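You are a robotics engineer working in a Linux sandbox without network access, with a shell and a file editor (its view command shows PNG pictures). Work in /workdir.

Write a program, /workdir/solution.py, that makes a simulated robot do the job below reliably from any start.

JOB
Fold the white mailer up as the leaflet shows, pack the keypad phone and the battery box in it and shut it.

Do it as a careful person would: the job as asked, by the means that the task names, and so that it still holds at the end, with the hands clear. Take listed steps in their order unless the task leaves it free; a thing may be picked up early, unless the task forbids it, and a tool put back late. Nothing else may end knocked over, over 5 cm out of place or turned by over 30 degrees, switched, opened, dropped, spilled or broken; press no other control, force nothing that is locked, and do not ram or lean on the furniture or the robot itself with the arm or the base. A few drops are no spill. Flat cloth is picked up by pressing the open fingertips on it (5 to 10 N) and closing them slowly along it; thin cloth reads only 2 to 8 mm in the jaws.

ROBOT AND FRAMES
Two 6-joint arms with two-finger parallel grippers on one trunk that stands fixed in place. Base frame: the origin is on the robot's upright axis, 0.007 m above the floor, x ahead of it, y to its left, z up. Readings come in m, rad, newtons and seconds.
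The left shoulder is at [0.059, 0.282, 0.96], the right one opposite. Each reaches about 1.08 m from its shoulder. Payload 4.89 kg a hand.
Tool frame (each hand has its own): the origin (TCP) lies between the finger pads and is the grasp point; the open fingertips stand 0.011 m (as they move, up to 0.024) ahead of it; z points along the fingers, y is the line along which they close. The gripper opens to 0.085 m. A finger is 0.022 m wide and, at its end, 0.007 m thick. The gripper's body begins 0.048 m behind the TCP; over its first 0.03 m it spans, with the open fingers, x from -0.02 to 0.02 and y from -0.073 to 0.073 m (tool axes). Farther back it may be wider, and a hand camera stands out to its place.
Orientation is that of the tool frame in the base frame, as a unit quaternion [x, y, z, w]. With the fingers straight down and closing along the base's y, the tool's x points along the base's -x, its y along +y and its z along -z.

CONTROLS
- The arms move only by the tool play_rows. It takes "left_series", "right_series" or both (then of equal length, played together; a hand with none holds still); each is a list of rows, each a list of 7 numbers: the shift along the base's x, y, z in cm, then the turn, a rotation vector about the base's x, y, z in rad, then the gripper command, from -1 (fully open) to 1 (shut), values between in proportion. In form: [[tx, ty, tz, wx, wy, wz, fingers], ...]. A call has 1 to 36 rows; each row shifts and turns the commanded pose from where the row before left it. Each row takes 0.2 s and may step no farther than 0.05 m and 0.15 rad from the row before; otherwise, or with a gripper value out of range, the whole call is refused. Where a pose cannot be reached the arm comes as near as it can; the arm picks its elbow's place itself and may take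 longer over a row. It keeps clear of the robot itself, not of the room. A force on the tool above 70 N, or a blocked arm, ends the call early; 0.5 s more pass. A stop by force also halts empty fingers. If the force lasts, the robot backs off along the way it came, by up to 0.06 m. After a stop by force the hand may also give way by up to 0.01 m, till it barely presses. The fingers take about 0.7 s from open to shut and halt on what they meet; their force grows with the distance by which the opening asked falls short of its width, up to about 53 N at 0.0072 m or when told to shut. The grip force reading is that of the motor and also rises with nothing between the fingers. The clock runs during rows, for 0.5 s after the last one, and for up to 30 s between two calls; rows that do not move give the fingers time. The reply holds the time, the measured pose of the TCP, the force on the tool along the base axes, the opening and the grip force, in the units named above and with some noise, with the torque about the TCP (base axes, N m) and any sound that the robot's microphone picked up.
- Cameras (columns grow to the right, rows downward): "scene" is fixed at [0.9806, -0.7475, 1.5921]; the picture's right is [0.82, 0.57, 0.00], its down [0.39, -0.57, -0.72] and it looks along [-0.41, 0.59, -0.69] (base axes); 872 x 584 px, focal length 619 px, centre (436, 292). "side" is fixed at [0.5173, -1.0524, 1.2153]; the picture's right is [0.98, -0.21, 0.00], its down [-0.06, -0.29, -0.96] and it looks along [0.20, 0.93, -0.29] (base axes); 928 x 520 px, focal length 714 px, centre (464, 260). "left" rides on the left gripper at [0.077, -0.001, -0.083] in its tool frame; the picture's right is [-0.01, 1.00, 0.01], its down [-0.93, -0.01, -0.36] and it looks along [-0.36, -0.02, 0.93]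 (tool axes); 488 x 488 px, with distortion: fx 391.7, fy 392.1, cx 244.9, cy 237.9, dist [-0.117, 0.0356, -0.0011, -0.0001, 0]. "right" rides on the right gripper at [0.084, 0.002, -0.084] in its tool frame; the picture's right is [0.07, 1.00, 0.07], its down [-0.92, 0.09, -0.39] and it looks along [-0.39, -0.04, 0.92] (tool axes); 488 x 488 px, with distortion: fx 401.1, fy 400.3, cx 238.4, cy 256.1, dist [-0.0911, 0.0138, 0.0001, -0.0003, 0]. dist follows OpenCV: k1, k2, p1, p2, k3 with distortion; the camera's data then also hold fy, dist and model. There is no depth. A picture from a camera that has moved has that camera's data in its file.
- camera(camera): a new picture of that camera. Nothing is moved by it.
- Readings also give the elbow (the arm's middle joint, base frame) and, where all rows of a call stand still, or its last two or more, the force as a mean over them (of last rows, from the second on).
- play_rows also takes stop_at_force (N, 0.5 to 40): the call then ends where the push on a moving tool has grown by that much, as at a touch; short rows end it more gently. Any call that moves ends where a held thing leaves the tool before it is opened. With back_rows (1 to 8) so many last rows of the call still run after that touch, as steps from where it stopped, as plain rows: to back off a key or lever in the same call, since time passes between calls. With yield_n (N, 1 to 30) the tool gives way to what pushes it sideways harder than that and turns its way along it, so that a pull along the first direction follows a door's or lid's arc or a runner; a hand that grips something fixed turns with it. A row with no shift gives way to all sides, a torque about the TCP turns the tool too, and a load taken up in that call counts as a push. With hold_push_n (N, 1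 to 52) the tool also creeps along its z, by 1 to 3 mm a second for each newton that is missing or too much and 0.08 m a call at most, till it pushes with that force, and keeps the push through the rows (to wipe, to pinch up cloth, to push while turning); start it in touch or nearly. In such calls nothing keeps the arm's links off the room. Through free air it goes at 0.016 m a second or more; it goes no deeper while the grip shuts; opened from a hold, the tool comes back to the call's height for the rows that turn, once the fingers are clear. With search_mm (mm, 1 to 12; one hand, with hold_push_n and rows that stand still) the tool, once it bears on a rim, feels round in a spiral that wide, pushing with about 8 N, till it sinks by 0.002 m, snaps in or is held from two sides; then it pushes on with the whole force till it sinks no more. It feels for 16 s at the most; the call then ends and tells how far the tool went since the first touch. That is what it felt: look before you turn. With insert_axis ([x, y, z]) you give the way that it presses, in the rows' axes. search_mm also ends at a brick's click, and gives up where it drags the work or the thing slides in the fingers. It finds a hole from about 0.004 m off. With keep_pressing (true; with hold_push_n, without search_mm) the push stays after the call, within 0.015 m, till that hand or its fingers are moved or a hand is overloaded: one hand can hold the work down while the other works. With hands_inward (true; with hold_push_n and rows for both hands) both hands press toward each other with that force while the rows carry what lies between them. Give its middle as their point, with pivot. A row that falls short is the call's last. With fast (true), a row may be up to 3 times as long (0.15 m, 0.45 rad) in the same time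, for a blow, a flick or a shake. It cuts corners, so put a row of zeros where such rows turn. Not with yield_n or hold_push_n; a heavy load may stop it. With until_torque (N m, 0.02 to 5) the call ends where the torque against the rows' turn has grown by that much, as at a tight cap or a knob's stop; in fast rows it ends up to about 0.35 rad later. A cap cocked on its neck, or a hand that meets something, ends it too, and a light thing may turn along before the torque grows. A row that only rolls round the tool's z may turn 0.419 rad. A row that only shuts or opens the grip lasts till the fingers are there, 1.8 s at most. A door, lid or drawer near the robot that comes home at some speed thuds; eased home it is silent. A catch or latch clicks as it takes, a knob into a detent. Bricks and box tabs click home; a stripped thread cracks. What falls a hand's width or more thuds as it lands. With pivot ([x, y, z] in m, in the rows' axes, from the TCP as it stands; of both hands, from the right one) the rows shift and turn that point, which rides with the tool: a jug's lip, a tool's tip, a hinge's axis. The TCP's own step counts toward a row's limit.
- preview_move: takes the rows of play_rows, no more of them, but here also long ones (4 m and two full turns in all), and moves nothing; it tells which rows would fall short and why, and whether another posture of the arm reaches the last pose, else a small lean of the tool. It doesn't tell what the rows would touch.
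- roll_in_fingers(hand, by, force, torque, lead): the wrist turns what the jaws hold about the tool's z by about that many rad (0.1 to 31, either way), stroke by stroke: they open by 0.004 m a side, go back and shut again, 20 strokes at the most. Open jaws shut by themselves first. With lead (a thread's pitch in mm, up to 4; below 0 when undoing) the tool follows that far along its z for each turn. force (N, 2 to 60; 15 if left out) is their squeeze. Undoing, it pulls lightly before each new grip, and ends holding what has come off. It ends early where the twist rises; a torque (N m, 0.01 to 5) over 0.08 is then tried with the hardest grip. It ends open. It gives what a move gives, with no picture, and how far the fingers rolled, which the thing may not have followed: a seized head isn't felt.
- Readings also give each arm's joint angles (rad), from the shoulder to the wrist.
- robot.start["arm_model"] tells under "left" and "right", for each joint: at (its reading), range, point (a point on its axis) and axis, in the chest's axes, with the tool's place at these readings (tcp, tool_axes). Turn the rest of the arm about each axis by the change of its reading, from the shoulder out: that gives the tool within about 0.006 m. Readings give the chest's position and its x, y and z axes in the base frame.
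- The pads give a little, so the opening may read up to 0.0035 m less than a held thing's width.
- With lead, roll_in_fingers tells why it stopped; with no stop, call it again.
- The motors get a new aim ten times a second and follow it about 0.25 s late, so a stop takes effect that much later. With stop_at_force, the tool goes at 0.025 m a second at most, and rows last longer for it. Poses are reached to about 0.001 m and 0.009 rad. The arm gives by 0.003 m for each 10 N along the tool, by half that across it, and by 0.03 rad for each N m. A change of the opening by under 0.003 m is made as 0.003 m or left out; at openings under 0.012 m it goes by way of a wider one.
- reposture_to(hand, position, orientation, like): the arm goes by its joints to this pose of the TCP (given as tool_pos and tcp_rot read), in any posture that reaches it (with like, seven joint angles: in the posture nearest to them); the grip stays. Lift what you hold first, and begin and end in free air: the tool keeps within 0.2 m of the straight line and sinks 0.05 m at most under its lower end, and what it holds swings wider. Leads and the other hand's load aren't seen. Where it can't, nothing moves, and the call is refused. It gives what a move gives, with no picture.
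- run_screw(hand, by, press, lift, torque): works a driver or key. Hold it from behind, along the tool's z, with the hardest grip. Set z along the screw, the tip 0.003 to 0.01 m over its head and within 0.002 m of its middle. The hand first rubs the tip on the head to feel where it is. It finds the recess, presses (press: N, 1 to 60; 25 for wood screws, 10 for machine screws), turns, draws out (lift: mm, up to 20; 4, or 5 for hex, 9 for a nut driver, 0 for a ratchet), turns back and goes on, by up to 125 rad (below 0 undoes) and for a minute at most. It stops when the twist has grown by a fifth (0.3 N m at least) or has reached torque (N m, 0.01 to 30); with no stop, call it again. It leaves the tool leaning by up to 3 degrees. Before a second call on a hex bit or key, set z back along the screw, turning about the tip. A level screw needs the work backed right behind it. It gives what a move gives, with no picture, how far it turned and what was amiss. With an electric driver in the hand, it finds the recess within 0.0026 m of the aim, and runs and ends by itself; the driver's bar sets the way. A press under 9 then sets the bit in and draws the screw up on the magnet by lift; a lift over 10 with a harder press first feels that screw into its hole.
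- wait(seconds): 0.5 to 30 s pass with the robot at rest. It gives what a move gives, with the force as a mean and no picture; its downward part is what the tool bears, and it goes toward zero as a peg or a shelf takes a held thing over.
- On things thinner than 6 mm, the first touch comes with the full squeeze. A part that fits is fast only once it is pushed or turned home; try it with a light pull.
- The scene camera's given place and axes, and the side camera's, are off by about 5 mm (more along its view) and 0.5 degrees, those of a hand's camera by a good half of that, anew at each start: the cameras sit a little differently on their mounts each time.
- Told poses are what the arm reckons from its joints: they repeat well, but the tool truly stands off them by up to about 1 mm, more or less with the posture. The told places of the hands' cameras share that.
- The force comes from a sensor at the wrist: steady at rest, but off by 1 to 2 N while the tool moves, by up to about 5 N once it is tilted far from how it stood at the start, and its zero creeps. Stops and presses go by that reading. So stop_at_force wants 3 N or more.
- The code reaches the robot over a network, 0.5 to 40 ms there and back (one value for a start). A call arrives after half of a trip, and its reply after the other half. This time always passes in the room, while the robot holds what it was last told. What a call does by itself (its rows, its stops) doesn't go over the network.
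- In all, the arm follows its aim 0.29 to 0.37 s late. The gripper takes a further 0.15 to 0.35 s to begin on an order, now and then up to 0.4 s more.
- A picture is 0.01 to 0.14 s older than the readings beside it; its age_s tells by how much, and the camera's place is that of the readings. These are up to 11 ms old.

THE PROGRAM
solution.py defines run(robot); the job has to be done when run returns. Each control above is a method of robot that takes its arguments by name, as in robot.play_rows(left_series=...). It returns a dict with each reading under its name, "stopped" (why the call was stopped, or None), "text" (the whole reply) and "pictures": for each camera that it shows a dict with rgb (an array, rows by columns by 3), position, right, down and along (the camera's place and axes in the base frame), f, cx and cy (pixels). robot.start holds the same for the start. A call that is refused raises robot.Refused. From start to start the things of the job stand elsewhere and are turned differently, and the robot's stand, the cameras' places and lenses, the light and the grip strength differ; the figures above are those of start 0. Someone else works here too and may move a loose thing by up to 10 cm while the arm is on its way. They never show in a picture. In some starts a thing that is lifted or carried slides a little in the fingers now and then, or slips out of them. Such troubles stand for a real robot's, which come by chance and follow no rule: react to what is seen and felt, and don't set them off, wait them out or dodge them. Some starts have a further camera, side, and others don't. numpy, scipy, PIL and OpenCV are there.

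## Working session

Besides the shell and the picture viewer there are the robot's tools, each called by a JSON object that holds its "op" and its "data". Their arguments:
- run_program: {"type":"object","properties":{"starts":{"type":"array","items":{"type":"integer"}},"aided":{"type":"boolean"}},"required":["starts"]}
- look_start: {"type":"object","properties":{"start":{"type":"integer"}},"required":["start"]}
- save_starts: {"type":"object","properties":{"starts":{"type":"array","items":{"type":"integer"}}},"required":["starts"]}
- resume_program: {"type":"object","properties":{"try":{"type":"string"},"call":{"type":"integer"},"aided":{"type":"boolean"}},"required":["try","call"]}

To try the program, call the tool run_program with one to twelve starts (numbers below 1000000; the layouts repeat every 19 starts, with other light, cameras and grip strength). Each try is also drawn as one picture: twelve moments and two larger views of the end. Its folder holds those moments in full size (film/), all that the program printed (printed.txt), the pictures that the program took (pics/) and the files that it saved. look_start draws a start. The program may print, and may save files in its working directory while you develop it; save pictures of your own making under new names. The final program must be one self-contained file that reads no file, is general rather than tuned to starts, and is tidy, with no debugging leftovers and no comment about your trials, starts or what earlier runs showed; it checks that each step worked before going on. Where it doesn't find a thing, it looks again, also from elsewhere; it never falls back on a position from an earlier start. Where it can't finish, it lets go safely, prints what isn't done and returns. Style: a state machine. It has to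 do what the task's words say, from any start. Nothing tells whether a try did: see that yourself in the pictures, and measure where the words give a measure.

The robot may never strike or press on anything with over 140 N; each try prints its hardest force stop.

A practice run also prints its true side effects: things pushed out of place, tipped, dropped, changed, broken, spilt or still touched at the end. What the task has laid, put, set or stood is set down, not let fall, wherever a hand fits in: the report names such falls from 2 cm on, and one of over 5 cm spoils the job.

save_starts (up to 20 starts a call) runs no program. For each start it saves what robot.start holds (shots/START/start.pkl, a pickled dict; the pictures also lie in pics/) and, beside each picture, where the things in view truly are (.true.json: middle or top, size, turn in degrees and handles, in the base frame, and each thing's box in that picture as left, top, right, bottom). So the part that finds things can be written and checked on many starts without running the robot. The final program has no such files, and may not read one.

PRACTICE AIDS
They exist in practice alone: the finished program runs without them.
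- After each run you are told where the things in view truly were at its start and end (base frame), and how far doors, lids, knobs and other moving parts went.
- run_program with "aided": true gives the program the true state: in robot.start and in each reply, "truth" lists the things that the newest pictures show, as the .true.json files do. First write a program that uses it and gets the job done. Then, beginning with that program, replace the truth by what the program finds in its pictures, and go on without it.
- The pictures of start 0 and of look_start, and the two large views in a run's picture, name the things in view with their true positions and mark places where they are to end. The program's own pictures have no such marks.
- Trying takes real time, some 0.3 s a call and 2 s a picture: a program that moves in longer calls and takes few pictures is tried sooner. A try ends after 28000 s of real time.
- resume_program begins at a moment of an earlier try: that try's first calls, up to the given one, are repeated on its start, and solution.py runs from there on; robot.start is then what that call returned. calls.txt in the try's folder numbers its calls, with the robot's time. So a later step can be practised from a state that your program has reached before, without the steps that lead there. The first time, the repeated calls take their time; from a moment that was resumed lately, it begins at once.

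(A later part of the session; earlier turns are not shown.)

{"op": "run_program", "data": {"starts": [124,125,126,127,128,129,130,131,132,133,134,135]}}

```text
start 124: the program ran to its end; ended at 844 s after 415 calls; force stops 0; side effects: none; picture: runs/082_start124/film.png
truly, at the start (base frame, m): white mailer middle [0.727, 0.19, 0.749], turned 101.0 degrees; keypad phone middle [0.957, -0.03, 0.755], turned 146.0 degrees; white mailer inside top [0.723, 0.189, 0.75], turned 101.0 degrees; battery box middle [0.507, 0.475, 0.756], turned 99.0 degrees; white mailer right lid wing middle [0.544, 0.259, 0.749], turned to 0.0 degrees (shut 90.0, open 0.0); white mailer right back ear middle [0.624, 0.285, 0.749], turned to 0.0 degrees (shut 90.0, open 0.0); white mailer right inner wall middle [0.69, 0.375, 0.749], turned to 0.0 degrees (shut 90.0, open 0.0); white mailer right wall top middle [0.696, 0.343, 0.749], turned to 0.0 degrees (shut 90.0, open 0.0); white mailer right outer wall middle [0.703, 0.311, 0.749], turned to -0.0 degrees (shut 90.0, open 0.0); white mailer lid middle [0.565, 0.158, 0.749], turned to -0.0 degrees (shut 90.0, open 0.0); white mailer tuck flap middle [0.488, 0.142, 0.749], turned to -0.0 degrees (shut 90.0, open 0.0); white mailer back wall middle [0.645, 0.174, 0.749], turned to -0.0 degrees (shut 90.0, open 0.0); white mailer right front ear middle [0.785, 0.318, 0.749], turned to -0.0 degrees (shut 90.0, open 0.0); white mailer left lid wing middle [0.585, 0.056, 0.749], turned to 0.0 degrees (shut 90.0, open 0.0)
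truly, at the end (base frame, m): white mailer right wall top middle [0.636, 0.042, 0.808], turned to 88.0 degrees (shut 90.0, open 0.0); white mailer left wall top middle [0.674, 0.218, 0.808], turned to 93.1 degrees (shut 90.0, open 0.0); white mailer right outer wall middle [0.635, 0.039, 0.778], turned to 89.5 degrees (shut 90.0, open 0.0); white mailer left outer wall middle [0.674, 0.222, 0.778], turned to 89.5 degrees (shut 90.0, open 0.0); white mailer right lid wing middle [0.639, 0.051, 0.784], turned to 92.8 degrees (shut 90.0, open 0.0); white mailer left lid wing middle [0.673, 0.209, 0.784], turned to 93.1 degrees (shut 90.0, open 0.0); white mailer right inner wall middle [0.637, 0.046, 0.779], turned to 91.3 degrees (shut 90.0, open 0.0); white mailer left inner wall middle [0.673, 0.215, 0.778], turned to 86.2 degrees (shut 90.0, open 0.0); white mailer lid middle [0.655, 0.13, 0.805], turned to 91.5 degrees (shut 90.0, open 0.0); white mailer front wall middle [0.602, 0.142, 0.778], turned to 89.3 degrees (shut 90.0, open 0.0); white mailer tuck flap middle [0.605, 0.141, 0.777], turned to 88.1 degrees (shut 90.0, open 0.0); white mailer back wall middle [0.707, 0.119, 0.778], turned to 91.1 degrees (shut 90.0, open 0.0); leaflet middle [0.956, 0.425, 0.88], turned -38.0 degrees; light switch rocker middle [0.802, 0.69, 1.2], turned to 7.0 degrees (shut -7.0, open 7.0)
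truly, parts that move: white mailer right lid wing turns from 90 (shut) to 0 (open) degrees: 0 at the start, 0 to 160.5 on the way, 92.8 at the end; white mailer right back ear turns from 90 (shut) to 0 (open) degrees: 0 at the start, -17.8 to 159.1 on the way, 89.5 at the end; white mailer right inner wall turns from 90 (shut) to 0 (open) degrees: 0 at the start, 0 to 116.4 on the way, 91.3 at the end; white mailer right wall top turns from 90 (shut) to 0 (open) degrees: 0 at the start, 0 to 89.5 on the way, 88 at the end; white mailer right outer wall turns from 90 (shut) to 0 (open) degrees: -0 at the start, -0 to 90.5 on the way, 89.5 at the end; white mailer lid turns from 90 (shut) to 0 (open) degrees: -0 at the start, -44.1 to 91.5 on the way, 91.5 at the end; white mailer tuck flap turns from 90 (shut) to 0 (open) degrees: -0 at the start, -0.4 to 120.5 on the way, 88.1 at the end; white mailer back wall turns from 90 (shut) to 0 (open) degrees: -0 at the start, -0 to 144.2 on the way, 91.1 at the end
The mailer is folded, packed and shut.

start 125: the program ran to its end; ended at 788 s after 390 calls; force stops 0; side effects: none; picture: runs/082_start125/film.png
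truly, at the start (base frame, m): white mailer middle [0.721, 0.044, 0.745], turned -17.0 degrees; keypad phone middle [0.631, 0.356, 0.752], turned -45.0 degrees; white mailer inside top [0.722, 0.047, 0.747], turned -17.0 degrees; battery box middle [0.931, -0.228, 0.753], turned 113.0 degrees; white mailer left lid wing middle [0.672, 0.233, 0.745], turned to 0.0 degrees (shut 90.0, open 0.0); white mailer left back ear middle [0.637, 0.156, 0.745], turned to 0.0 degrees (shut 90.0, open 0.0); white mailer left inner wall middle [0.542, 0.1, 0.745], turned to 0.0 degrees (shut 90.0, open 0.0); white mailer left wall top middle [0.573, 0.09, 0.745], turned to 0.0 degrees (shut 90.0, open 0.0); white mailer left outer wall middle [0.604, 0.08, 0.745], turned to -0.0 degrees (shut 90.0, open 0.0); white mailer lid middle [0.771, 0.202, 0.745], turned to -0.0 degrees (shut 90.0, open 0.0); white mailer back wall middle [0.746, 0.123, 0.745], turned to -0.0 degrees (shut 90.0, open 0.0); white mailer front wall middle [0.696, -0.036, 0.745], turned to 0.0 degrees (shut 90.0, open 0.0); white mailer tuck flap middle [0.794, 0.276, 0.745], turned to -0.0 degrees (shut 90.0, open 0.0); white mailer left front ear middle [0.588, -0.001, 0.745], turned to -0.0 degrees (shut 90.0, open 0.0); white mailer right front ear middle [0.805, -0.069, 0.745], turned to -0.0 degrees (shut 90.0, open 0.0); white mailer right outer wall middle [0.839, 0.007, 0.745], turned to -0.0 degrees (shut 90.0, open 0.0)
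truly, at the end (base frame, m): white mailer left wall top middle [0.667, 0.156, 0.804], turned to 93.6 degrees (shut 90.0, open 0.0); white mailer right wall top middle [0.657, -0.024, 0.805], turned to 88.1 degrees (shut 90.0, open 0.0); white mailer left outer wall middle [0.667, 0.159, 0.775], turned to 89.6 degrees (shut 90.0, open 0.0); white mailer right outer wall middle [0.656, -0.028, 0.775], turned to 89.5 degrees (shut 90.0, open 0.0); white mailer left lid wing middle [0.667, 0.146, 0.781], turned to 94.2 degrees (shut 90.0, open 0.0); white mailer right lid wing middle [0.658, -0.015, 0.781], turned to 93.3 degrees (shut 90.0, open 0.0); white mailer right inner wall middle [0.657, -0.021, 0.776], turned to 91.2 degrees (shut 90.0, open 0.0); white mailer left inner wall middle [0.666, 0.152, 0.775], turned to 85.7 degrees (shut 90.0, open 0.0); white mailer lid middle [0.662, 0.066, 0.802], turned to 91.5 degrees (shut 90.0, open 0.0); white mailer front wall middle [0.607, 0.069, 0.775], turned to 89.3 degrees (shut 90.0, open 0.0); white mailer tuck flap middle [0.61, 0.069, 0.774], turned to 88.1 degrees (shut 90.0, open 0.0); white mailer back wall middle [0.715, 0.063, 0.775], turned to 91.1 degrees (shut 90.0, open 0.0); leaflet middle [0.945, 0.34, 0.877], turned -43.0 degrees; light switch rocker middle [0.887, 0.601, 1.197], turned to 7.0 degrees (shut -7.0, open 7.0)
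truly, parts that move: white mailer left lid wing turns from 90 (shut) to 0 (open) degrees: 0 at the start, 0 to 162.8 on the way, 94.2 at the end; white mailer left back ear turns from 90 (shut) to 0 (open) degrees: 0 at the start, -15.9 to 158.2 on the way, 89.5 at the end; white mailer left inner wall turns from 90 (shut) to 0 (open) degrees: 0 at the start, 0 to 106.3 on the way, 85.7 at the end; white mailer left wall top turns from 90 (shut) to 0 (open) degrees: 0 at the start, 0 to 98.2 on the way, 93.6 at the end; white mailer left outer wall turns from 90 (shut) to 0 (open) degrees: -0 at the start, -0.1 to 90.5 on the way, 89.6 at the end; white mailer lid turns from 90 (shut) to 0 (open) degrees: -0 at the start, -43 to 91.5 on the way, 91.5 at the end; white mailer back wall turns from 90 (shut) to 0 (open) degrees: -0 at the start, -0 to 143.4 on the way, 91.1 at the end; white mailer front wall turns from 90 (shut) to 0 (open) degrees: 0 at the start, 0 to 144.2 on the way, 89.3 at the end
The mailer is folded, packed and shut.

start 126: the program ran to its end; ended at 821 s after 419 calls; force stops 0; side effects: none; picture: runs/082_start126/film.png
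truly, at the start (base frame, m): white mailer middle [0.78, -0.203, 0.737], turned -10.0 degrees; keypad phone middle [0.882, -0.388, 0.744], turned 118.0 degrees; white mailer inside top [0.781, -0.199, 0.739], turned -10.0 degrees; battery box middle [0.605, 0.142, 0.744], turned -171.0 degrees; white mailer left front ear middle [0.654, -0.264, 0.737], turned to -0.0 degrees (shut 90.0, open 0.0); white mailer left lid wing middle [0.707, -0.021, 0.737], turned to 0.0 degrees (shut 90.0, open 0.0); white mailer left inner wall middle [0.595, -0.17, 0.737], turned to 0.0 degrees (shut 90.0, open 0.0); white mailer left wall top middle [0.627, -0.176, 0.737], turned to 0.0 degrees (shut 90.0, open 0.0); white mailer front wall middle [0.766, -0.285, 0.737], turned to 0.0 degrees (shut 90.0, open 0.0); white mailer left outer wall middle [0.659, -0.181, 0.737], turned to -0.0 degrees (shut 90.0, open 0.0); white mailer left back ear middle [0.683, -0.102, 0.737], turned to 0.0 degrees (shut 90.0, open 0.0); white mailer tuck flap middle [0.823, 0.037, 0.737], turned to -0.0 degrees (shut 90.0, open 0.0); white mailer lid middle [0.809, -0.04, 0.737], turned to -0.0 degrees (shut 90.0, open 0.0)
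truly, at the end (base frame, m): white mailer left wall top middle [0.614, 0.07, 0.796], turned to 92.9 degrees (shut 90.0, open 0.0); white mailer right wall top middle [0.628, -0.11, 0.796], turned to 90.6 degrees (shut 90.0, open 0.0); white mailer left outer wall middle [0.614, 0.073, 0.767], turned to 89.5 degrees (shut 90.0, open 0.0); white mailer right outer wall middle [0.629, -0.113, 0.767], turned to 89.5 degrees (shut 90.0, open 0.0); white mailer left lid wing middle [0.616, 0.061, 0.772], turned to 93.3 degrees (shut 90.0, open 0.0); white mailer right lid wing middle [0.628, -0.1, 0.772], turned to 93.5 degrees (shut 90.0, open 0.0); white mailer left inner wall middle [0.615, 0.066, 0.767], turned to 86.4 degrees (shut 90.0, open 0.0); white mailer right inner wall middle [0.628, -0.106, 0.767], turned to 88.7 degrees (shut 90.0, open 0.0); white mailer lid middle [0.622, -0.02, 0.794], turned to 91.5 degrees (shut 90.0, open 0.0); white mailer front wall middle [0.567, -0.024, 0.767], turned to 89.4 degrees (shut 90.0, open 0.0); white mailer tuck flap middle [0.57, -0.024, 0.766], turned to 88.1 degrees (shut 90.0, open 0.0); white mailer back wall middle [0.675, -0.016, 0.767], turned to 91.0 degrees (shut 90.0, open 0.0)
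truly, parts that move: white mailer left front ear turns from 90 (shut) to 0 (open) degrees: -0 at the start, -20.7 to 161.6 on the way, 89.7 at the end; white mailer left lid wing turns from 90 (shut) to 0 (open) degrees: 0 at the start, 0 to 161.8 on the way, 93.3 at the end; white mailer left inner wall turns from 90 (shut) to 0 (open) degrees: 0 at the start, 0 to 99.8 on the way, 86.4 at the end; white mailer left wall top turns from 90 (shut) to 0 (open) degrees: 0 at the start, 0 to 99.1 on the way, 92.9 at the end; white mailer front wall turns from 90 (shut) to 0 (open) degrees: 0 at the start, 0 to 143.8 on the way, 89.4 at the end; white mailer left outer wall turns from 90 (shut) to 0 (open) degrees: -0 at the start, -0.1 to 90.5 on the way, 89.5 at the end; white mailer left back ear turns from 90 (shut) to 0 (open) degrees: 0 at the start, -17.3 to 158.2 on the way, 90 at the end; white mailer tuck flap turns from 90 (shut) to 0 (open) degrees: -0 at the start, -0.7 to 121.9 on the way, 88.1 at the end
The mailer is folded, packed and shut.

start 127: the program ran to its end; ended at 754 s after 373 calls; force stops 0; side effects: none; picture: runs/082_start127/film.png
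truly, at the start (base frame, m): white mailer middle [0.578, -0.27, 0.749], turned -53.0 degrees; keypad phone middle [0.429, 0.064, 0.755], turned -90.0 degrees; white mailer inside top [0.581, -0.268, 0.751], turned -53.0 degrees; battery box middle [0.905, -0.33, 0.757], turned 69.0 degrees; white mailer right front ear middle [0.582, -0.411, 0.749], turned to -0.0 degrees (shut 90.0, open 0.0); white mailer right inner wall middle [0.692, -0.42, 0.749], turned to 0.0 degrees (shut 90.0, open 0.0); white mailer right wall top middle [0.673, -0.394, 0.749], turned to 0.0 degrees (shut 90.0, open 0.0); white mailer right outer wall middle [0.653, -0.368, 0.749], turned to -0.0 degrees (shut 90.0, open 0.0); white mailer front wall middle [0.512, -0.321, 0.749], turned to -0.0 degrees (shut 90.0, open 0.0); white mailer left lid wing middle [0.647, -0.087, 0.749], turned to 0.0 degrees (shut 90.0, open 0.0); white mailer right back ear middle [0.712, -0.311, 0.749], turned to 0.0 degrees (shut 90.0, open 0.0); white mailer left back ear middle [0.574, -0.13, 0.749], turned to 0.0 degrees (shut 90.0, open 0.0); white mailer left inner wall middle [0.464, -0.121, 0.749], turned to 0.0 degrees (shut 90.0, open 0.0); white mailer left wall top middle [0.483, -0.147, 0.749], turned to 0.0 degrees (shut 90.0, open 0.0); white mailer left outer wall middle [0.503, -0.173, 0.749], turned to -0.0 degrees (shut 90.0, open 0.0); leaflet middle [0.847, 0.149, 0.88], turned -48.0 degrees
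truly, at the end (base frame, m): white mailer right wall top middle [0.585, -0.18, 0.808], turned to 88.1 degrees (shut 90.0, open 0.0); white mailer left wall top middle [0.613, -0.002, 0.808], turned to 91.2 degrees (shut 90.0, open 0.0); white mailer left outer wall middle [0.613, 0.002, 0.779], turned to 89.5 degrees (shut 90.0, open 0.0); white mailer right outer wall middle [0.585, -0.183, 0.779], turned to 89.5 degrees (shut 90.0, open 0.0); white mailer left lid wing middle [0.612, -0.012, 0.784], turned to 94.0 degrees (shut 90.0, open 0.0); white mailer right lid wing middle [0.588, -0.171, 0.784], turned to 94.4 degrees (shut 90.0, open 0.0); white mailer right inner wall middle [0.586, -0.176, 0.78], turned to 91.2 degrees (shut 90.0, open 0.0); white mailer left inner wall middle [0.612, -0.006, 0.779], turned to 88.1 degrees (shut 90.0, open 0.0); white mailer lid middle [0.599, -0.091, 0.806], turned to 91.5 degrees (shut 90.0, open 0.0); leaflet middle [0.847, 0.149, 0.88], turned -48.0 degrees; white mailer front wall middle [0.545, -0.083, 0.779], turned to 89.3 degrees (shut 90.0, open 0.0); white mailer tuck flap middle [0.548, -0.083, 0.778], turned to 88.1 degrees (shut 90.0, open 0.0); white mailer back wall middle [0.652, -0.099, 0.779], turned to 91.1 degrees (shut 90.0, open 0.0); light switch rocker middle [0.829, 0.374, 1.201], turned to 7.0 degrees (shut -7.0, open 7.0)
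truly, parts that move: white mailer right front ear turns from 90 (shut) to 0 (open) degrees: -0 at the start, -19.5 to 162.6 on the way, 89.5 at the end; white mailer right inner wall turns from 90 (shut) to 0 (open) degrees: 0 at the start, 0 to 111.8 on the way, 91.2 at the end; white mailer right wall top turns from 90 (shut) to 0 (open) degrees: 0 at the start, 0 to 89.3 on the way, 88.1 at the end; white mailer right outer wall turns from 90 (shut) to 0 (open) degrees: -0 at the start, -0 to 90.6 on the way, 89.5 at the end; white mailer front wall turns from 90 (shut) to 0 (open) degrees: -0 at the start, -0 to 143.4 on the way, 89.3 at the end; white mailer left lid wing turns from 90 (shut) to 0 (open) degrees: 0 at the start, 0 to 162.5 on the way, 94 at the end; white mailer right back ear turns from 90 (shut) to 0 (open) degrees: 0 at the start, -19.6 to 159.3 on the way, 89.5 at the end; white mailer left back ear turns from 90 (shut) to 0 (open) degrees: 0 at the start, -19.6 to 160.1 on the way, 89.9 at the end
The mailer is folded, packed and shut.

start 128: the program ran to its end; ended at 390 s after 179 calls; force stops 0; side effects: none; picture: runs/082_start128/film.png
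truly, at the start (base frame, m): white mailer middle [0.656, -0.272, 0.734], turned -19.0 degrees; keypad phone middle [0.483, -0.034, 0.74], turned -167.0 degrees; white mailer inside top [0.658, -0.268, 0.736], turned -19.0 degrees; battery box middle [0.866, -0.502, 0.742], turned -142.0 degrees; white mailer front wall middle [0.629, -0.351, 0.734], turned to 0.0 degrees (shut 90.0, open 0.0); white mailer left lid wing middle [0.612, -0.082, 0.734], turned to 0.0 degrees (shut 90.0, open 0.0); white mailer left front ear middle [0.522, -0.313, 0.734], turned to -0.0 degrees (shut 90.0, open 0.0); white mailer left back ear middle [0.575, -0.158, 0.734], turned to 0.0 degrees (shut 90.0, open 0.0); white mailer tuck flap middle [0.735, -0.041, 0.734], turned to -0.0 degrees (shut 90.0, open 0.0); white mailer right front ear middle [0.737, -0.387, 0.734], turned to -0.0 degrees (shut 90.0, open 0.0); white mailer lid middle [0.71, -0.115, 0.734], turned to -0.0 degrees (shut 90.0, open 0.0); white mailer left outer wall middle [0.54, -0.232, 0.734], turned to -0.0 degrees (shut 90.0, open 0.0); white mailer left wall top middle [0.509, -0.222, 0.734], turned to 0.0 degrees (shut 90.0, open 0.0); white mailer left inner wall middle [0.478, -0.211, 0.734], turned to 0.0 degrees (shut 90.0, open 0.0); white mailer back wall middle [0.683, -0.193, 0.734], turned to -0.0 degrees (shut 90.0, open 0.0); white mailer right outer wall middle [0.773, -0.312, 0.734], turned to -0.0 degrees (shut 90.0, open 0.0)
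truly, at the end (base frame, m): white mailer middle [0.537, -0.013, 0.734], turned -102.0 degrees; keypad phone middle [0.716, -0.538, 0.74], turned -168.0 degrees; white mailer inside top [0.541, -0.014, 0.736], turned -102.0 degrees; battery box middle [0.866, -0.502, 0.742], turned -142.0 degrees; white mailer left lid wing middle [0.709, 0.058, 0.783], turned to 0.0 degrees (shut 90.0, open 0.0); white mailer tuck flap middle [0.757, -0.058, 0.817], turned to -0.0 degrees (shut 90.0, open 0.0); white mailer right front ear middle [0.455, -0.112, 0.762], turned to -10.0 degrees (shut 90.0, open 0.0); white mailer right inner wall middle [0.499, -0.197, 0.735], turned to -0.0 degrees (shut 90.0, open 0.0); white mailer right wall top middle [0.506, -0.166, 0.734], turned to 1.1 degrees (shut 90.0, open 0.0); white mailer left back ear middle [0.637, 0.083, 0.747], turned to 0.0 degrees (shut 90.0, open 0.0); white mailer right outer wall middle [0.512, -0.133, 0.734], turned to -0.0 degrees (shut 90.0, open 0.0); white mailer lid middle [0.688, -0.044, 0.783], turned to -0.0 degrees (shut 90.0, open 0.0); white mailer right back ear middle [0.592, -0.14, 0.747], turned to 0.1 degrees (shut 90.0, open 0.0); white mailer right lid wing middle [0.668, -0.145, 0.783], turned to 0.2 degrees (shut 90.0, open 0.0); white mailer front wall middle [0.481, -0.001, 0.764], turned to 84.8 degrees (shut 90.0, open 0.0); white mailer left inner wall middle [0.574, 0.172, 0.734], turned to -0.0 degrees (shut 90.0, open 0.0)
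truly, parts that move: white mailer front wall turns from 90 (shut) to 0 (open) degrees: 0 at the start, 0 to 145 on the way, 84.8 at the end; white mailer left lid wing turns from 90 (shut) to 0 (open) degrees: 0 at the start, 0 to 0 on the way, 0 at the end; white mailer left front ear turns from 90 (shut) to 0 (open) degrees: -0 at the start, -24 to -0 on the way, -10 at the end; white mailer left back ear turns from 90 (shut) to 0 (open) degrees: 0 at the start, 0 to 0.1 on the way, 0 at the end; white mailer tuck flap turns from 90 (shut) to 0 (open) degrees: -0 at the start, -0 to -0 on the way, -0 at the end; white mailer right front ear turns from 90 (shut) to 0 (open) degrees: -0 at the start, -24 to -0 on the way, -10 at the end; white mailer lid turns from 90 (shut) to 0 (open) degrees: -0 at the start, -0 to 0.4 on the way, -0 at the end; white mailer left outer wall turns from 90 (shut) to 0 (open) degrees: -0 at the start, -0 to 2 on the way, 0.1 at the end
fold_back: a hand did not get through: stopped in row 15 (left hand): the arm was blocked (forearm on something outside); the commanded pose is now the measured one
recover: a hand did not get through: stopped in row 3 (left hand): the arm was blocked; the commanded pose is now the measured one
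fold_back: a hand did not get through: stopped in row 15 (left hand): the arm was blocked (forearm on something outside); the commanded pose is now the measured one
recover: a hand did not get through: stopped in row 3 (left hand): the arm was blocked; the commanded pose is now the measured one
recover: a hand did not get through: stopped in row 3 (left hand): the arm was blocked; the commanded pose is now the measured one
recover: a hand did not get through: stopped in row 3 (left hand): the arm was blocked; the commanded pose is now the measured one
fold_back: a hand did not get through: stopped in row 15 (left hand): the arm was blocked (forearm on something outside); the commanded pose is now the measured one
Not done: fold back, fold ears, fold ears, roll side, roll side, pack, pack, fold wing, fold wing, fold flap, tuck flap, press lid

start 129: the program ran to its end; ended at 816 s after 404 calls; force stops 0; side effects: none; picture: runs/082_start129/film.png
truly, at the start (base frame, m): white mailer middle [0.719, 0.017, 0.75], turned 120.0 degrees; keypad phone middle [0.768, -0.261, 0.757], turned 57.0 degrees; white mailer inside top [0.715, 0.015, 0.751], turned 120.0 degrees; battery box middle [0.491, 0.265, 0.757], turned -75.0 degrees; white mailer right inner wall middle [0.625, 0.18, 0.75], turned to 0.0 degrees (shut 90.0, open 0.0); white mailer right wall top middle [0.641, 0.152, 0.75], turned to 0.0 degrees (shut 90.0, open 0.0); white mailer right outer wall middle [0.658, 0.124, 0.75], turned to -0.0 degrees (shut 90.0, open 0.0); white mailer right front ear middle [0.734, 0.157, 0.75], turned to -0.0 degrees (shut 90.0, open 0.0); white mailer right back ear middle [0.591, 0.075, 0.75], turned to 0.0 degrees (shut 90.0,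 open 0.0); white mailer tuck flap middle [0.507, -0.104, 0.75], turned to -0.0 degrees (shut 90.0, open 0.0); white mailer left lid wing middle [0.626, -0.155, 0.75], turned to 0.0 degrees (shut 90.0, open 0.0); white mailer lid middle [0.575, -0.065, 0.75], turned to -0.0 degrees (shut 90.0, open 0.0); white mailer right lid wing middle [0.523, 0.025, 0.75], turned to 0.0 degrees (shut 90.0, open 0.0); white mailer left back ear middle [0.704, -0.122, 0.75], turned to 0.0 degrees (shut 90.0, open 0.0); light switch rocker middle [0.946, 0.427, 1.201], turned to 7.0 degrees (shut -7.0, open 7.0); white mailer front wall middle [0.791, 0.058, 0.75], turned to 0.0 degrees (shut 90.0, open 0.0)
truly, at the end (base frame, m): white mailer right wall top middle [0.589, -0.111, 0.809], turned to 91.3 degrees (shut 90.0, open 0.0); white mailer left wall top middle [0.614, 0.068, 0.809], turned to 91.3 degrees (shut 90.0, open 0.0); white mailer right outer wall middle [0.588, -0.114, 0.78], turned to 89.5 degrees (shut 90.0, open 0.0); white mailer right lid wing middle [0.591, -0.102, 0.785], turned to 93.7 degrees (shut 90.0, open 0.0); white mailer left outer wall middle [0.615, 0.071, 0.78], turned to 89.5 degrees (shut 90.0, open 0.0); white mailer left lid wing middle [0.614, 0.058, 0.785], turned to 93.6 degrees (shut 90.0, open 0.0); white mailer right inner wall middle [0.589, -0.107, 0.78], turned to 88.0 degrees (shut 90.0, open 0.0); white mailer left inner wall middle [0.614, 0.064, 0.78], turned to 88.0 degrees (shut 90.0, open 0.0); white mailer lid middle [0.602, -0.022, 0.807], turned to 91.5 degrees (shut 90.0, open 0.0); white mailer front wall middle [0.548, -0.014, 0.779], turned to 89.3 degrees (shut 90.0, open 0.0); white mailer tuck flap middle [0.551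, -0.014, 0.778], turned to 88.1 degrees (shut 90.0, open 0.0); white mailer back wall middle [0.654, -0.029, 0.78], turned to 91.1 degrees (shut 90.0, open 0.0); leaflet middle [0.961, 0.157, 0.881], turned -57.0 degrees
truly, parts that move: white mailer right inner wall turns from 90 (shut) to 0 (open) degrees: 0 at the start, 0 to 110.8 on the way, 88 at the end; white mailer right wall top turns from 90 (shut) to 0 (open) degrees: 0 at the start, 0 to 92.7 on the way, 91.3 at the end; white mailer right outer wall turns from 90 (shut) to 0 (open) degrees: -0 at the start, -0 to 90.5 on the way, 89.5 at the end; white mailer right front ear turns from 90 (shut) to 0 (open) degrees: -0 at the start, -22.4 to 162.9 on the way, 89.5 at the end; white mailer right back ear turns from 90 (shut) to 0 (open) degrees: 0 at the start, -19.3 to 159 on the way, 89.5 at the end; white mailer tuck flap turns from 90 (shut) to 0 (open) degrees: -0 at the start, -0.5 to 122.5 on the way, 88.1 at the end; white mailer left lid wing turns from 90 (shut) to 0 (open) degrees: 0 at the start, 0 to 161.7 on the way, 93.6 at the end; white mailer lid turns from 90 (shut) to 0 (open) degrees: -0 at the start, -42.9 to 91.5 on the way, 91.5 at the end
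The mailer is folded, packed and shut.

start 130: the program ran to its end; ended at 787 s after 395 calls; force stops 0; side effects: none; picture: runs/082_start130/film.png
truly, at the start (base frame, m): white mailer middle [0.648, 0.277, 0.751], turned -80.0 degrees; keypad phone middle [0.948, 0.108, 0.758], turned -10.0 degrees; white mailer inside top [0.652, 0.278, 0.753], turned -80.0 degrees; battery box middle [0.376, 0.281, 0.759], turned 179.0 degrees; white mailer left front ear middle [0.546, 0.374, 0.751], turned to -0.0 degrees (shut 90.0, open 0.0); white mailer left inner wall middle [0.614, 0.462, 0.751], turned to 0.0 degrees (shut 90.0, open 0.0); white mailer left wall top middle [0.619, 0.431, 0.751], turned to 0.0 degrees (shut 90.0, open 0.0); white mailer left outer wall middle [0.625, 0.398, 0.751], turned to -0.0 degrees (shut 90.0, open 0.0); white mailer front wall middle [0.566, 0.262, 0.751], turned to 0.0 degrees (shut 90.0, open 0.0); white mailer left back ear middle [0.708, 0.404, 0.751], turned to 0.0 degrees (shut 90.0, open 0.0); white mailer back wall middle [0.73, 0.293, 0.751], turned to -0.0 degrees (shut 90.0, open 0.0); white mailer left lid wing middle [0.792, 0.409, 0.751], turned to 0.0 degrees (shut 90.0, open 0.0); light switch rocker middle [0.725, 0.786, 1.203], turned to 7.0 degrees (shut -7.0, open 7.0); leaflet middle [0.869, 0.527, 0.883], turned -33.0 degrees
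truly, at the end (base frame, m): white mailer right wall top middle [0.602, 0.133, 0.811], turned to 88.2 degrees (shut 90.0, open 0.0); white mailer left wall top middle [0.662, 0.303, 0.81], turned to 93.4 degrees (shut 90.0, open 0.0); white mailer left outer wall middle [0.663, 0.306, 0.781], turned to 89.5 degrees (shut 90.0, open 0.0); white mailer right outer wall middle [0.601, 0.13, 0.781], turned to 89.5 degrees (shut 90.0, open 0.0); white mailer left lid wing middle [0.66, 0.294, 0.787], turned to 93.8 degrees (shut 90.0, open 0.0); white mailer right lid wing middle [0.606, 0.142, 0.787], turned to 93.7 degrees (shut 90.0, open 0.0); white mailer right inner wall middle [0.603, 0.137, 0.782], turned to 91.1 degrees (shut 90.0, open 0.0); white mailer left inner wall middle [0.661, 0.299, 0.781], turned to 85.9 degrees (shut 90.0, open 0.0); leaflet middle [0.87, 0.531, 0.883], turned -33.0 degrees; white mailer lid middle [0.632, 0.218, 0.808], turned to 91.4 degrees (shut 90.0, open 0.0); white mailer front wall middle [0.581, 0.236, 0.781], turned to 89.3 degrees (shut 90.0, open 0.0); white mailer tuck flap middle [0.584, 0.235, 0.78], turned to 88.2 degrees (shut 90.0, open 0.0); white mailer back wall middle [0.682, 0.2, 0.781], turned to 91.2 degrees (shut 90.0, open 0.0); light switch rocker middle [0.725, 0.786, 1.203], turned to 7.0 degrees (shut -7.0, open 7.0)
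truly, parts that move: white mailer left front ear turns from 90 (shut) to 0 (open) degrees: -0 at the start, -22.6 to 161.7 on the way, 89.5 at the end; white mailer left inner wall turns from 90 (shut) to 0 (open) degrees: 0 at the start, 0 to 107.9 on the way, 85.9 at the end; white mailer left wall top turns from 90 (shut) to 0 (open) degrees: 0 at the start, 0 to 98.8 on the way, 93.4 at the end; white mailer left outer wall turns from 90 (shut) to 0 (open) degrees: -0 at the start, -0.1 to 90.5 on the way, 89.5 at the end; white mailer front wall turns from 90 (shut) to 0 (open) degrees: 0 at the start, 0 to 144.5 on the way, 89.3 at the end; white mailer left back ear turns from 90 (shut) to 0 (open) degrees: 0 at the start, -17 to 160.4 on the way, 89.5 at the end; white mailer back wall turns from 90 (shut) to 0 (open) degrees: -0 at the start, -0 to 143.9 on the way, 91.2 at the end; white mailer left lid wing turns from 90 (shut) to 0 (open) degrees: 0 at the start, 0 to 162.3 on the way, 93.8 at the end
The mailer is folded, packed and shut.

start 131: the program ran to its end; ended at 852 s after 417 calls; force stops 0; side effects: none; picture: runs/082_start131/film.png
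truly, at the start (base frame, m): white mailer middle [0.739, -0.286, 0.746], turned 96.0 degrees; keypad phone middle [0.468, 0.098, 0.752], turned -28.0 degrees; white mailer inside top [0.735, -0.286, 0.747], turned 96.0 degrees; battery box middle [0.852, -0.528, 0.753], turned -44.0 degrees; white mailer tuck flap middle [0.497, -0.311, 0.746], turned to -0.0 degrees (shut 90.0, open 0.0); white mailer left lid wing middle [0.585, -0.406, 0.746], turned to 0.0 degrees (shut 90.0, open 0.0); white mailer lid middle [0.575, -0.303, 0.746], turned to -0.0 degrees (shut 90.0, open 0.0); white mailer left back ear middle [0.669, -0.407, 0.746], turned to 0.0 degrees (shut 90.0, open 0.0); white mailer right lid wing middle [0.564, -0.2, 0.746], turned to 0.0 degrees (shut 90.0, open 0.0); white mailer back wall middle [0.656, -0.294, 0.746], turned to -0.0 degrees (shut 90.0, open 0.0); white mailer right inner wall middle [0.72, -0.098, 0.746], turned to 0.0 degrees (shut 90.0, open 0.0); white mailer right back ear middle [0.646, -0.181, 0.746], turned to 0.0 degrees (shut 90.0, open 0.0); white mailer left outer wall middle [0.752, -0.408, 0.746], turned to -0.0 degrees (shut 90.0, open 0.0); white mailer left wall top middle [0.755, -0.441, 0.746], turned to 0.0 degrees (shut 90.0, open 0.0); white mailer right wall top middle [0.723, -0.131, 0.746], turned to 0.0 degrees (shut 90.0, open 0.0); white mailer left inner wall middle [0.759, -0.473, 0.746], turned to 0.0 degrees (shut 90.0, open 0.0)
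truly, at the end (base frame, m): white mailer left wall top middle [0.594, 0.048, 0.805], turned to 93.2 degrees (shut 90.0, open 0.0); white mailer right wall top middle [0.564, -0.13, 0.805], turned to 89.5 degrees (shut 90.0, open 0.0); white mailer left outer wall middle [0.594, 0.051, 0.775], turned to 89.6 degrees (shut 90.0, open 0.0); white mailer right outer wall middle [0.564, -0.133, 0.775], turned to 89.5 degrees (shut 90.0, open 0.0); white mailer left lid wing middle [0.593, 0.039, 0.781], turned to 93.1 degrees (shut 90.0, open 0.0); white mailer right lid wing middle [0.567, -0.121, 0.781], turned to 93.1 degrees (shut 90.0, open 0.0); white mailer left inner wall middle [0.593, 0.044, 0.775], turned to 86.1 degrees (shut 90.0, open 0.0); white mailer right inner wall middle [0.565, -0.126, 0.776], turned to 89.8 degrees (shut 90.0, open 0.0); white mailer lid middle [0.58, -0.041, 0.802], turned to 91.5 degrees (shut 90.0, open 0.0); white mailer front wall middle [0.525, -0.032, 0.775], turned to 89.3 degrees (shut 90.0, open 0.0); white mailer tuck flap middle [0.528, -0.032, 0.774], turned to 88.1 degrees (shut 90.0, open 0.0); white mailer back wall middle [0.632, -0.05, 0.775], turned to 91.1 degrees (shut 90.0, open 0.0); light switch rocker middle [0.856, 0.362, 1.197], turned to 7.0 degrees (shut -7.0, open 7.0); leaflet middle [0.928, 0.074, 0.877], turned -50.0 degrees
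truly, parts that move: white mailer tuck flap turns from 90 (shut) to 0 (open) degrees: -0 at the start, -0.3 to 122.2 on the way, 88.1 at the end; white mailer left lid wing turns from 90 (shut) to 0 (open) degrees: 0 at the start, 0 to 160.8 on the way, 93.1 at the end; white mailer lid turns from 90 (shut) to 0 (open) degrees: -0 at the start, -42.9 to 91.5 on the way, 91.5 at the end; white mailer left back ear turns from 90 (shut) to 0 (open) degrees: 0 at the start, -16.8 to 158.9 on the way, 89.5 at the end; white mailer right lid wing turns from 90 (shut) to 0 (open) degrees: 0 at the start, 0 to 162 on the way, 93.1 at the end; white mailer back wall turns from 90 (shut) to 0 (open) degrees: -0 at the start, -0 to 143.8 on the way, 91.1 at the end; white mailer right inner wall turns from 90 (shut) to 0 (open) degrees: 0 at the start, 0 to 116.9 on the way, 89.8 at the end; white mailer right back ear turns from 90 (shut) to 0 (open) degrees: 0 at the start, -16.8 to 160.1 on the way, 89.5 at the end
The mailer is folded, packed and shut.

start 132: the program ran to its end; ended at 777 s after 375 calls; force stops 0; side effects: none; picture: runs/082_start132/film.png
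truly, at the start (base frame, m): white mailer middle [0.678, -0.005, 0.734], turned -23.0 degrees; keypad phone middle [0.376, 0.291, 0.74], turned -64.0 degrees; white mailer inside top [0.68, -0.001, 0.736], turned -23.0 degrees; battery box middle [0.762, -0.204, 0.742], turned 90.0 degrees; white mailer left lid wing middle [0.646, 0.188, 0.734], turned to 0.0 degrees (shut 90.0, open 0.0); white mailer front wall middle [0.646, -0.082, 0.734], turned to 0.0 degrees (shut 90.0, open 0.0); white mailer left back ear middle [0.605, 0.114, 0.734], turned to 0.0 degrees (shut 90.0, open 0.0); white mailer left front ear middle [0.542, -0.037, 0.734], turned to -0.0 degrees (shut 90.0, open 0.0); white mailer right front ear middle [0.752, -0.125, 0.734], turned to -0.0 degrees (shut 90.0, open 0.0); white mailer left inner wall middle [0.505, 0.067, 0.734], turned to 0.0 degrees (shut 90.0, open 0.0); white mailer left wall top middle [0.534, 0.055, 0.734], turned to 0.0 degrees (shut 90.0, open 0.0); white mailer left outer wall middle [0.565, 0.042, 0.734], turned to -0.0 degrees (shut 90.0, open 0.0); white mailer lid middle [0.742, 0.148, 0.734], turned to -0.0 degrees (shut 90.0, open 0.0); white mailer tuck flap middle [0.772, 0.22, 0.734], turned to -0.0 degrees (shut 90.0, open 0.0); white mailer back wall middle [0.711, 0.072, 0.734], turned to -0.0 degrees (shut 90.0, open 0.0); white mailer right outer wall middle [0.792, -0.052, 0.734], turned to -0.0 degrees (shut 90.0, open 0.0)
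truly, at the end (base frame, m): white mailer right wall top middle [0.613, 0.023, 0.794], turned to 89.2 degrees (shut 90.0, open 0.0); white mailer left wall top middle [0.639, 0.202, 0.793], turned to 93.5 degrees (shut 90.0, open 0.0); white mailer left front ear middle [0.609, 0.206, 0.763], turned to 89.5 degrees (shut 90.0, open 0.0); white mailer left outer wall middle [0.64, 0.205, 0.764], turned to 89.5 degrees (shut 90.0, open 0.0); white mailer right outer wall middle [0.613, 0.02, 0.764], turned to 89.5 degrees (shut 90.0, open 0.0); white mailer right lid wing middle [0.616, 0.032, 0.77], turned to 93.4 degrees (shut 90.0, open 0.0); white mailer left lid wing middle [0.639, 0.192, 0.77], turned to 94.3 degrees (shut 90.0, open 0.0); white mailer right inner wall middle [0.614, 0.027, 0.765], turned to 90.1 degrees (shut 90.0, open 0.0); white mailer left inner wall middle [0.639, 0.198, 0.764], turned to 85.8 degrees (shut 90.0, open 0.0); white mailer lid middle [0.627, 0.112, 0.791], turned to 91.5 degrees (shut 90.0, open 0.0); white mailer front wall middle [0.573, 0.12, 0.764], turned to 89.3 degrees (shut 90.0, open 0.0); white mailer tuck flap middle [0.576, 0.12, 0.763], turned to 88.1 degrees (shut 90.0, open 0.0); white mailer back wall middle [0.679, 0.105, 0.764], turned to 91.1 degrees (shut 90.0, open 0.0); light switch rocker middle [0.851, 0.603, 1.186], turned to 7.0 degrees (shut -7.0, open 7.0); leaflet middle [0.982, 0.232, 0.866], turned -57.0 degrees
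truly, parts that move: white mailer left lid wing turns from 90 (shut) to 0 (open) degrees: 0 at the start, 0 to 162.9 on the way, 94.3 at the end; white mailer front wall turns from 90 (shut) to 0 (open) degrees: 0 at the start, 0 to 144 on the way, 89.3 at the end; white mailer left back ear turns from 90 (shut) to 0 (open) degrees: 0 at the start, -18.4 to 160.9 on the way, 89.5 at the end; white mailer left front ear turns from 90 (shut) to 0 (open) degrees: -0 at the start, -21.2 to 161.1 on the way, 89.5 at the end; white mailer right front ear turns from 90 (shut) to 0 (open) degrees: -0 at the start, -21.2 to 160.4 on the way, 89.5 at the end; white mailer left inner wall turns from 90 (shut) to 0 (open) degrees: 0 at the start, 0 to 100.4 on the way, 85.8 at the end; white mailer left wall top turns from 90 (shut) to 0 (open) degrees: 0 at the start, 0 to 99.1 on the way, 93.5 at the end; white mailer left outer wall turns from 90 (shut) to 0 (open) degrees: -0 at the start, -0.1 to 90.5 on the way, 89.5 at the end
The mailer is folded, packed and shut.

start 133: the program ran to its end; ended at 863 s after 439 calls; force stops 0; side effects: none; picture: runs/082_start133/film.png
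truly, at the start (base frame, m): white mailer middle [0.677, 0.086, 0.734], turned -141.0 degrees; keypad phone middle [0.943, -0.157, 0.741], turned -34.0 degrees; white mailer inside top [0.68, 0.083, 0.736], turned -141.0 degrees; battery box middle [0.655, 0.3, 0.742], turned 172.0 degrees; white mailer right lid wing middle [0.702, -0.108, 0.734], turned to 0.0 degrees (shut 90.0, open 0.0); white mailer right back ear middle [0.641, -0.049, 0.734], turned to 0.0 degrees (shut 90.0, open 0.0); white mailer right inner wall middle [0.531, -0.032, 0.734], turned to -0.0 degrees (shut 90.0, open 0.0); white mailer front wall middle [0.625, 0.151, 0.734], turned to 0.0 degrees (shut 90.0, open 0.0); white mailer right wall top middle [0.557, -0.012, 0.734], turned to -0.0 degrees (shut 90.0, open 0.0); white mailer left front ear middle [0.714, 0.222, 0.734], turned to -0.0 degrees (shut 90.0, open 0.0); white mailer right outer wall middle [0.582, 0.009, 0.734], turned to -0.0 degrees (shut 90.0, open 0.0); white mailer right front ear middle [0.537, 0.078, 0.734], turned to -0.0 degrees (shut 90.0, open 0.0); white mailer lid middle [0.782, -0.042, 0.734], turned to -0.0 degrees (shut 90.0, open 0.0); white mailer back wall middle [0.73, 0.021, 0.734], turned to -0.0 degrees (shut 90.0, open 0.0); white mailer tuck flap middle [0.831, -0.103, 0.734], turned to -0.0 degrees (shut 90.0, open 0.0); white mailer left outer wall middle [0.773, 0.164, 0.734], turned to -0.0 degrees (shut 90.0, open 0.0)
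truly, at the end (base frame, m): white mailer left wall top middle [0.628, 0.176, 0.793], turned to 93.2 degrees (shut 90.0, open 0.0); white mailer right wall top middle [0.611, -0.004, 0.793], turned to 91.5 degrees (shut 90.0, open 0.0); white mailer left front ear middle [0.598, 0.179, 0.763], turned to 89.6 degrees (shut 90.0, open 0.0); white mailer left outer wall middle [0.629, 0.179, 0.764], turned to 89.5 degrees (shut 90.0, open 0.0); white mailer left lid wing middle [0.628, 0.166, 0.769], turned to 93.8 degrees (shut 90.0, open 0.0); white mailer right outer wall middle [0.611, -0.007, 0.764], turned to 89.5 degrees (shut 90.0, open 0.0); white mailer right lid wing middle [0.613, 0.006, 0.769], turned to 93.8 degrees (shut 90.0, open 0.0); white mailer left inner wall middle [0.628, 0.172, 0.764], turned to 86.1 degrees (shut 90.0, open 0.0); white mailer right inner wall middle [0.611, 0.0, 0.764], turned to 87.8 degrees (shut 90.0, open 0.0); white mailer lid middle [0.62, 0.086, 0.791], turned to 91.4 degrees (shut 90.0, open 0.0); white mailer front wall middle [0.565, 0.091, 0.763], turned to 89.3 degrees (shut 90.0, open 0.0); white mailer tuck flap middle [0.568, 0.091, 0.762], turned to 88.1 degrees (shut 90.0, open 0.0); white mailer back wall middle [0.673, 0.081, 0.764], turned to 91.1 degrees (shut 90.0, open 0.0); light switch rocker middle [0.899, 0.57, 1.185], turned to 7.0 degrees (shut -7.0, open 7.0)
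truly, parts that move: white mailer right lid wing turns from 90 (shut) to 0 (open) degrees: 0 at the start, 0 to 162.7 on the way, 93.8 at the end; white mailer right back ear turns from 90 (shut) to 0 (open) degrees: 0 at the start, -17.4 to 161.5 on the way, 89.5 at the end; white mailer right inner wall turns from 90 (shut) to 0 (open) degrees: -0 at the start, -0 to 116.1 on the way, 87.8 at the end; white mailer front wall turns from 90 (shut) to 0 (open) degrees: 0 at the start, 0 to 144.7 on the way, 89.3 at the end; white mailer right wall top turns from 90 (shut) to 0 (open) degrees: -0 at the start, -0 to 92.8 on the way, 91.5 at the end; white mailer left front ear turns from 90 (shut) to 0 (open) degrees: -0 at the start, -23.2 to 162.6 on the way, 89.6 at the end; white mailer right outer wall turns from 90 (shut) to 0 (open) degrees: -0 at the start, -0 to 90.5 on the way, 89.5 at the end; white mailer right front ear turns from 90 (shut) to 0 (open) degrees: -0 at the start, -23.2 to 160.4 on the way, 89.5 at the end
The mailer is folded, packed and shut.

start 134: the program ran to its end; ended at 845 s after 434 calls; force stops 0; side effects: none; picture: runs/082_start134/film.png
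truly, at the start (base frame, m): white mailer middle [0.698, -0.191, 0.751], turned -1.0 degrees; keypad phone middle [0.451, 0.052, 0.758], turned -159.0 degrees; white mailer inside top [0.698, -0.187, 0.753], turned -1.0 degrees; battery box middle [0.806, -0.473, 0.758], turned 88.0 degrees; white mailer left lid wing middle [0.596, -0.023, 0.751], turned to 0.0 degrees (shut 90.0, open 0.0); white mailer tuck flap middle [0.701, 0.053, 0.751], turned to -0.0 degrees (shut 90.0, open 0.0); white mailer lid middle [0.7, -0.025, 0.751], turned to -0.0 degrees (shut 90.0, open 0.0); white mailer left back ear middle [0.585, -0.107, 0.751], turned to 0.0 degrees (shut 90.0, open 0.0); white mailer left front ear middle [0.583, -0.271, 0.751], turned to -0.0 degrees (shut 90.0, open 0.0); white mailer back wall middle [0.699, -0.107, 0.751], turned to -0.0 degrees (shut 90.0, open 0.0); white mailer front wall middle [0.697, -0.274, 0.751], turned to 0.0 degrees (shut 90.0, open 0.0); white mailer right lid wing middle [0.803, -0.026, 0.751], turned to 0.0 degrees (shut 90.0, open 0.0); white mailer left wall top middle [0.542, -0.189, 0.751], turned to 0.0 degrees (shut 90.0, open 0.0); white mailer left outer wall middle [0.575, -0.189, 0.751], turned to -0.0 degrees (shut 90.0, open 0.0); white mailer left inner wall middle [0.509, -0.188, 0.751], turned to 0.0 degrees (shut 90.0, open 0.0); white mailer right front ear middle [0.81, -0.274, 0.751], turned to -0.0 degrees (shut 90.0, open 0.0)
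truly, at the end (base frame, m): white mailer left wall top middle [0.632, -0.003, 0.81], turned to 92.7 degrees (shut 90.0, open 0.0); white mailer right wall top middle [0.627, -0.184, 0.81], turned to 89.5 degrees (shut 90.0, open 0.0); white mailer left outer wall middle [0.633, 0.0, 0.781], turned to 89.5 degrees (shut 90.0, open 0.0); white mailer right outer wall middle [0.626, -0.187, 0.781], turned to 89.5 degrees (shut 90.0, open 0.0); white mailer left lid wing middle [0.633, -0.013, 0.786], turned to 94.5 degrees (shut 90.0, open 0.0); white mailer right lid wing middle [0.628, -0.174, 0.786], turned to 93.1 degrees (shut 90.0, open 0.0); white mailer left inner wall middle [0.632, -0.007, 0.781], turned to 86.6 degrees (shut 90.0, open 0.0); white mailer right inner wall middle [0.627, -0.18, 0.781], turned to 89.8 degrees (shut 90.0, open 0.0); white mailer lid middle [0.63, -0.093, 0.808], turned to 91.5 degrees (shut 90.0, open 0.0); white mailer front wall middle [0.575, -0.092, 0.78], turned to 89.3 degrees (shut 90.0, open 0.0); white mailer tuck flap middle [0.578, -0.092, 0.779], turned to 88.1 degrees (shut 90.0, open 0.0); white mailer back wall middle [0.683, -0.095, 0.781], turned to 91.0 degrees (shut 90.0, open 0.0); light switch rocker middle [0.91, 0.353, 1.202], turned to 7.0 degrees (shut -7.0, open 7.0); leaflet middle [0.99, 0.063, 0.882], turned -54.0 degrees
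truly, parts that move: white mailer left lid wing turns from 90 (shut) to 0 (open) degrees: 0 at the start, 0 to 163.3 on the way, 94.5 at the end; white mailer tuck flap turns from 90 (shut) to 0 (open) degrees: -0 at the start, -0.3 to 120.8 on the way, 88.1 at the end; white mailer lid turns from 90 (shut) to 0 (open) degrees: -0 at the start, -43.1 to 91.5 on the way, 91.5 at the end; white mailer left back ear turns from 90 (shut) to 0 (open) degrees: 0 at the start, -18.4 to 160.8 on the way, 89.5 at the end; white mailer left front ear turns from 90 (shut) to 0 (open) degrees: -0 at the start, -22.3 to 160.8 on the way, 89.8 at the end; white mailer back wall turns from 90 (shut) to 0 (open) degrees: -0 at the start, -0 to 144.4 on the way, 91 at the end; white mailer front wall turns from 90 (shut) to 0 (open) degrees: 0 at the start, 0 to 144.4 on the way, 89.3 at the end; white mailer right lid wing turns from 90 (shut) to 0 (open) degrees: 0 at the start, 0 to 161.2 on the way, 93.1 at the end
check: lift_front did not take
The mailer is folded, packed and shut.

start 135: the program ran to its end; ended at 760 s after 379 calls; force stops 0; side effects: none; picture: runs/082_start135/film.png
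truly, at the start (base frame, m): white mailer middle [0.732, -0.029, 0.739], turned -105.0 degrees; keypad phone middle [0.637, 0.305, 0.746], turned -95.0 degrees; white mailer inside top [0.736, -0.03, 0.741], turned -105.0 degrees; battery box middle [0.839, -0.286, 0.746], turned 155.0 degrees; white mailer right inner wall middle [0.685, -0.211, 0.739], turned to 0.0 degrees (shut 90.0, open 0.0); white mailer right wall top middle [0.693, -0.18, 0.739], turned to 0.0 degrees (shut 90.0, open 0.0); white mailer right front ear middle [0.624, -0.118, 0.739], turned to -0.0 degrees (shut 90.0, open 0.0); white mailer right outer wall middle [0.701, -0.148, 0.739], turned to -0.0 degrees (shut 90.0, open 0.0); white mailer left front ear middle [0.682, 0.102, 0.739], turned to -0.0 degrees (shut 90.0, open 0.0); white mailer left inner wall middle [0.78, 0.153, 0.739], turned to 0.0 degrees (shut 90.0, open 0.0); white mailer left wall top middle [0.772, 0.122, 0.739], turned to 0.0 degrees (shut 90.0, open 0.0); white mailer right back ear middle [0.783, -0.16, 0.739], turned to 0.0 degrees (shut 90.0, open 0.0); white mailer left outer wall middle [0.764, 0.09, 0.739], turned to -0.0 degrees (shut 90.0, open 0.0); white mailer front wall middle [0.652, -0.008, 0.739], turned to 0.0 degrees (shut 90.0, open 0.0); white mailer right lid wing middle [0.867, -0.171, 0.739], turned to 0.0 degrees (shut 90.0, open 0.0); white mailer back wall middle [0.813, -0.05, 0.739], turned to -0.0 degrees (shut 90.0, open 0.0)
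truly, at the end (base frame, m): white mailer middle [0.636, 0.03, 0.739], turned -98.0 degrees; white mailer left wall top middle [0.649, 0.12, 0.798], turned to 92.9 degrees (shut 90.0, open 0.0); white mailer right wall top middle [0.624, -0.059, 0.798], turned to 92.7 degrees (shut 90.0, open 0.0); white mailer left front ear middle [0.619, 0.124, 0.768], turned to 89.5 degrees (shut 90.0, open 0.0); white mailer left outer wall middle [0.65, 0.123, 0.769], turned to 89.5 degrees (shut 90.0, open 0.0); white mailer right outer wall middle [0.623, -0.062, 0.769], turned to 89.5 degrees (shut 90.0, open 0.0); white mailer left lid wing middle [0.649, 0.11, 0.774], turned to 93.4 degrees (shut 90.0, open 0.0); white mailer right lid wing middle [0.626, -0.05, 0.774], turned to 94.1 degrees (shut 90.0, open 0.0); white mailer left inner wall middle [0.649, 0.116, 0.769], turned to 86.4 degrees (shut 90.0, open 0.0); white mailer right inner wall middle [0.624, -0.055, 0.769], turned to 86.6 degrees (shut 90.0, open 0.0); white mailer lid middle [0.637, 0.03, 0.796], turned to 91.5 degrees (shut 90.0, open 0.0); white mailer front wall middle [0.583, 0.038, 0.769], turned to 89.4 degrees (shut 90.0, open 0.0); white mailer tuck flap middle [0.586, 0.038, 0.768], turned to 88.1 degrees (shut 90.0, open 0.0); white mailer back wall middle [0.689, 0.023, 0.769], turned to 91.1 degrees (shut 90.0, open 0.0); leaflet middle [0.959, 0.251, 0.87], turned -56.0 degrees
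truly, parts that move: white mailer right inner wall turns from 90 (shut) to 0 (open) degrees: 0 at the start, 0 to 116.9 on the way, 86.6 at the end; white mailer right wall top turns from 90 (shut) to 0 (open) degrees: 0 at the start, 0 to 94 on the way, 92.7 at the end; white mailer right front ear turns from 90 (shut) to 0 (open) degrees: -0 at the start, -23 to 160.6 on the way, 89.5 at the end; white mailer right outer wall turns from 90 (shut) to 0 (open) degrees: -0 at the start, -0 to 90.5 on the way, 89.5 at the end; white mailer left front ear turns from 90 (shut) to 0 (open) degrees: -0 at the start, -23 to 163.5 on the way, 89.5 at the end; white mailer left inner wall turns from 90 (shut) to 0 (open) degrees: 0 at the start, 0 to 106.8 on the way, 86.4 at the end; white mailer left wall top turns from 90 (shut) to 0 (open) degrees: 0 at the start, 0 to 99.1 on the way, 92.9 at the end; white mailer right back ear turns from 90 (shut) to 0 (open) degrees: 0 at the start, -16.8 to 159.6 on the way, 89.5 at the end
The mailer is folded, packed and shut.
```

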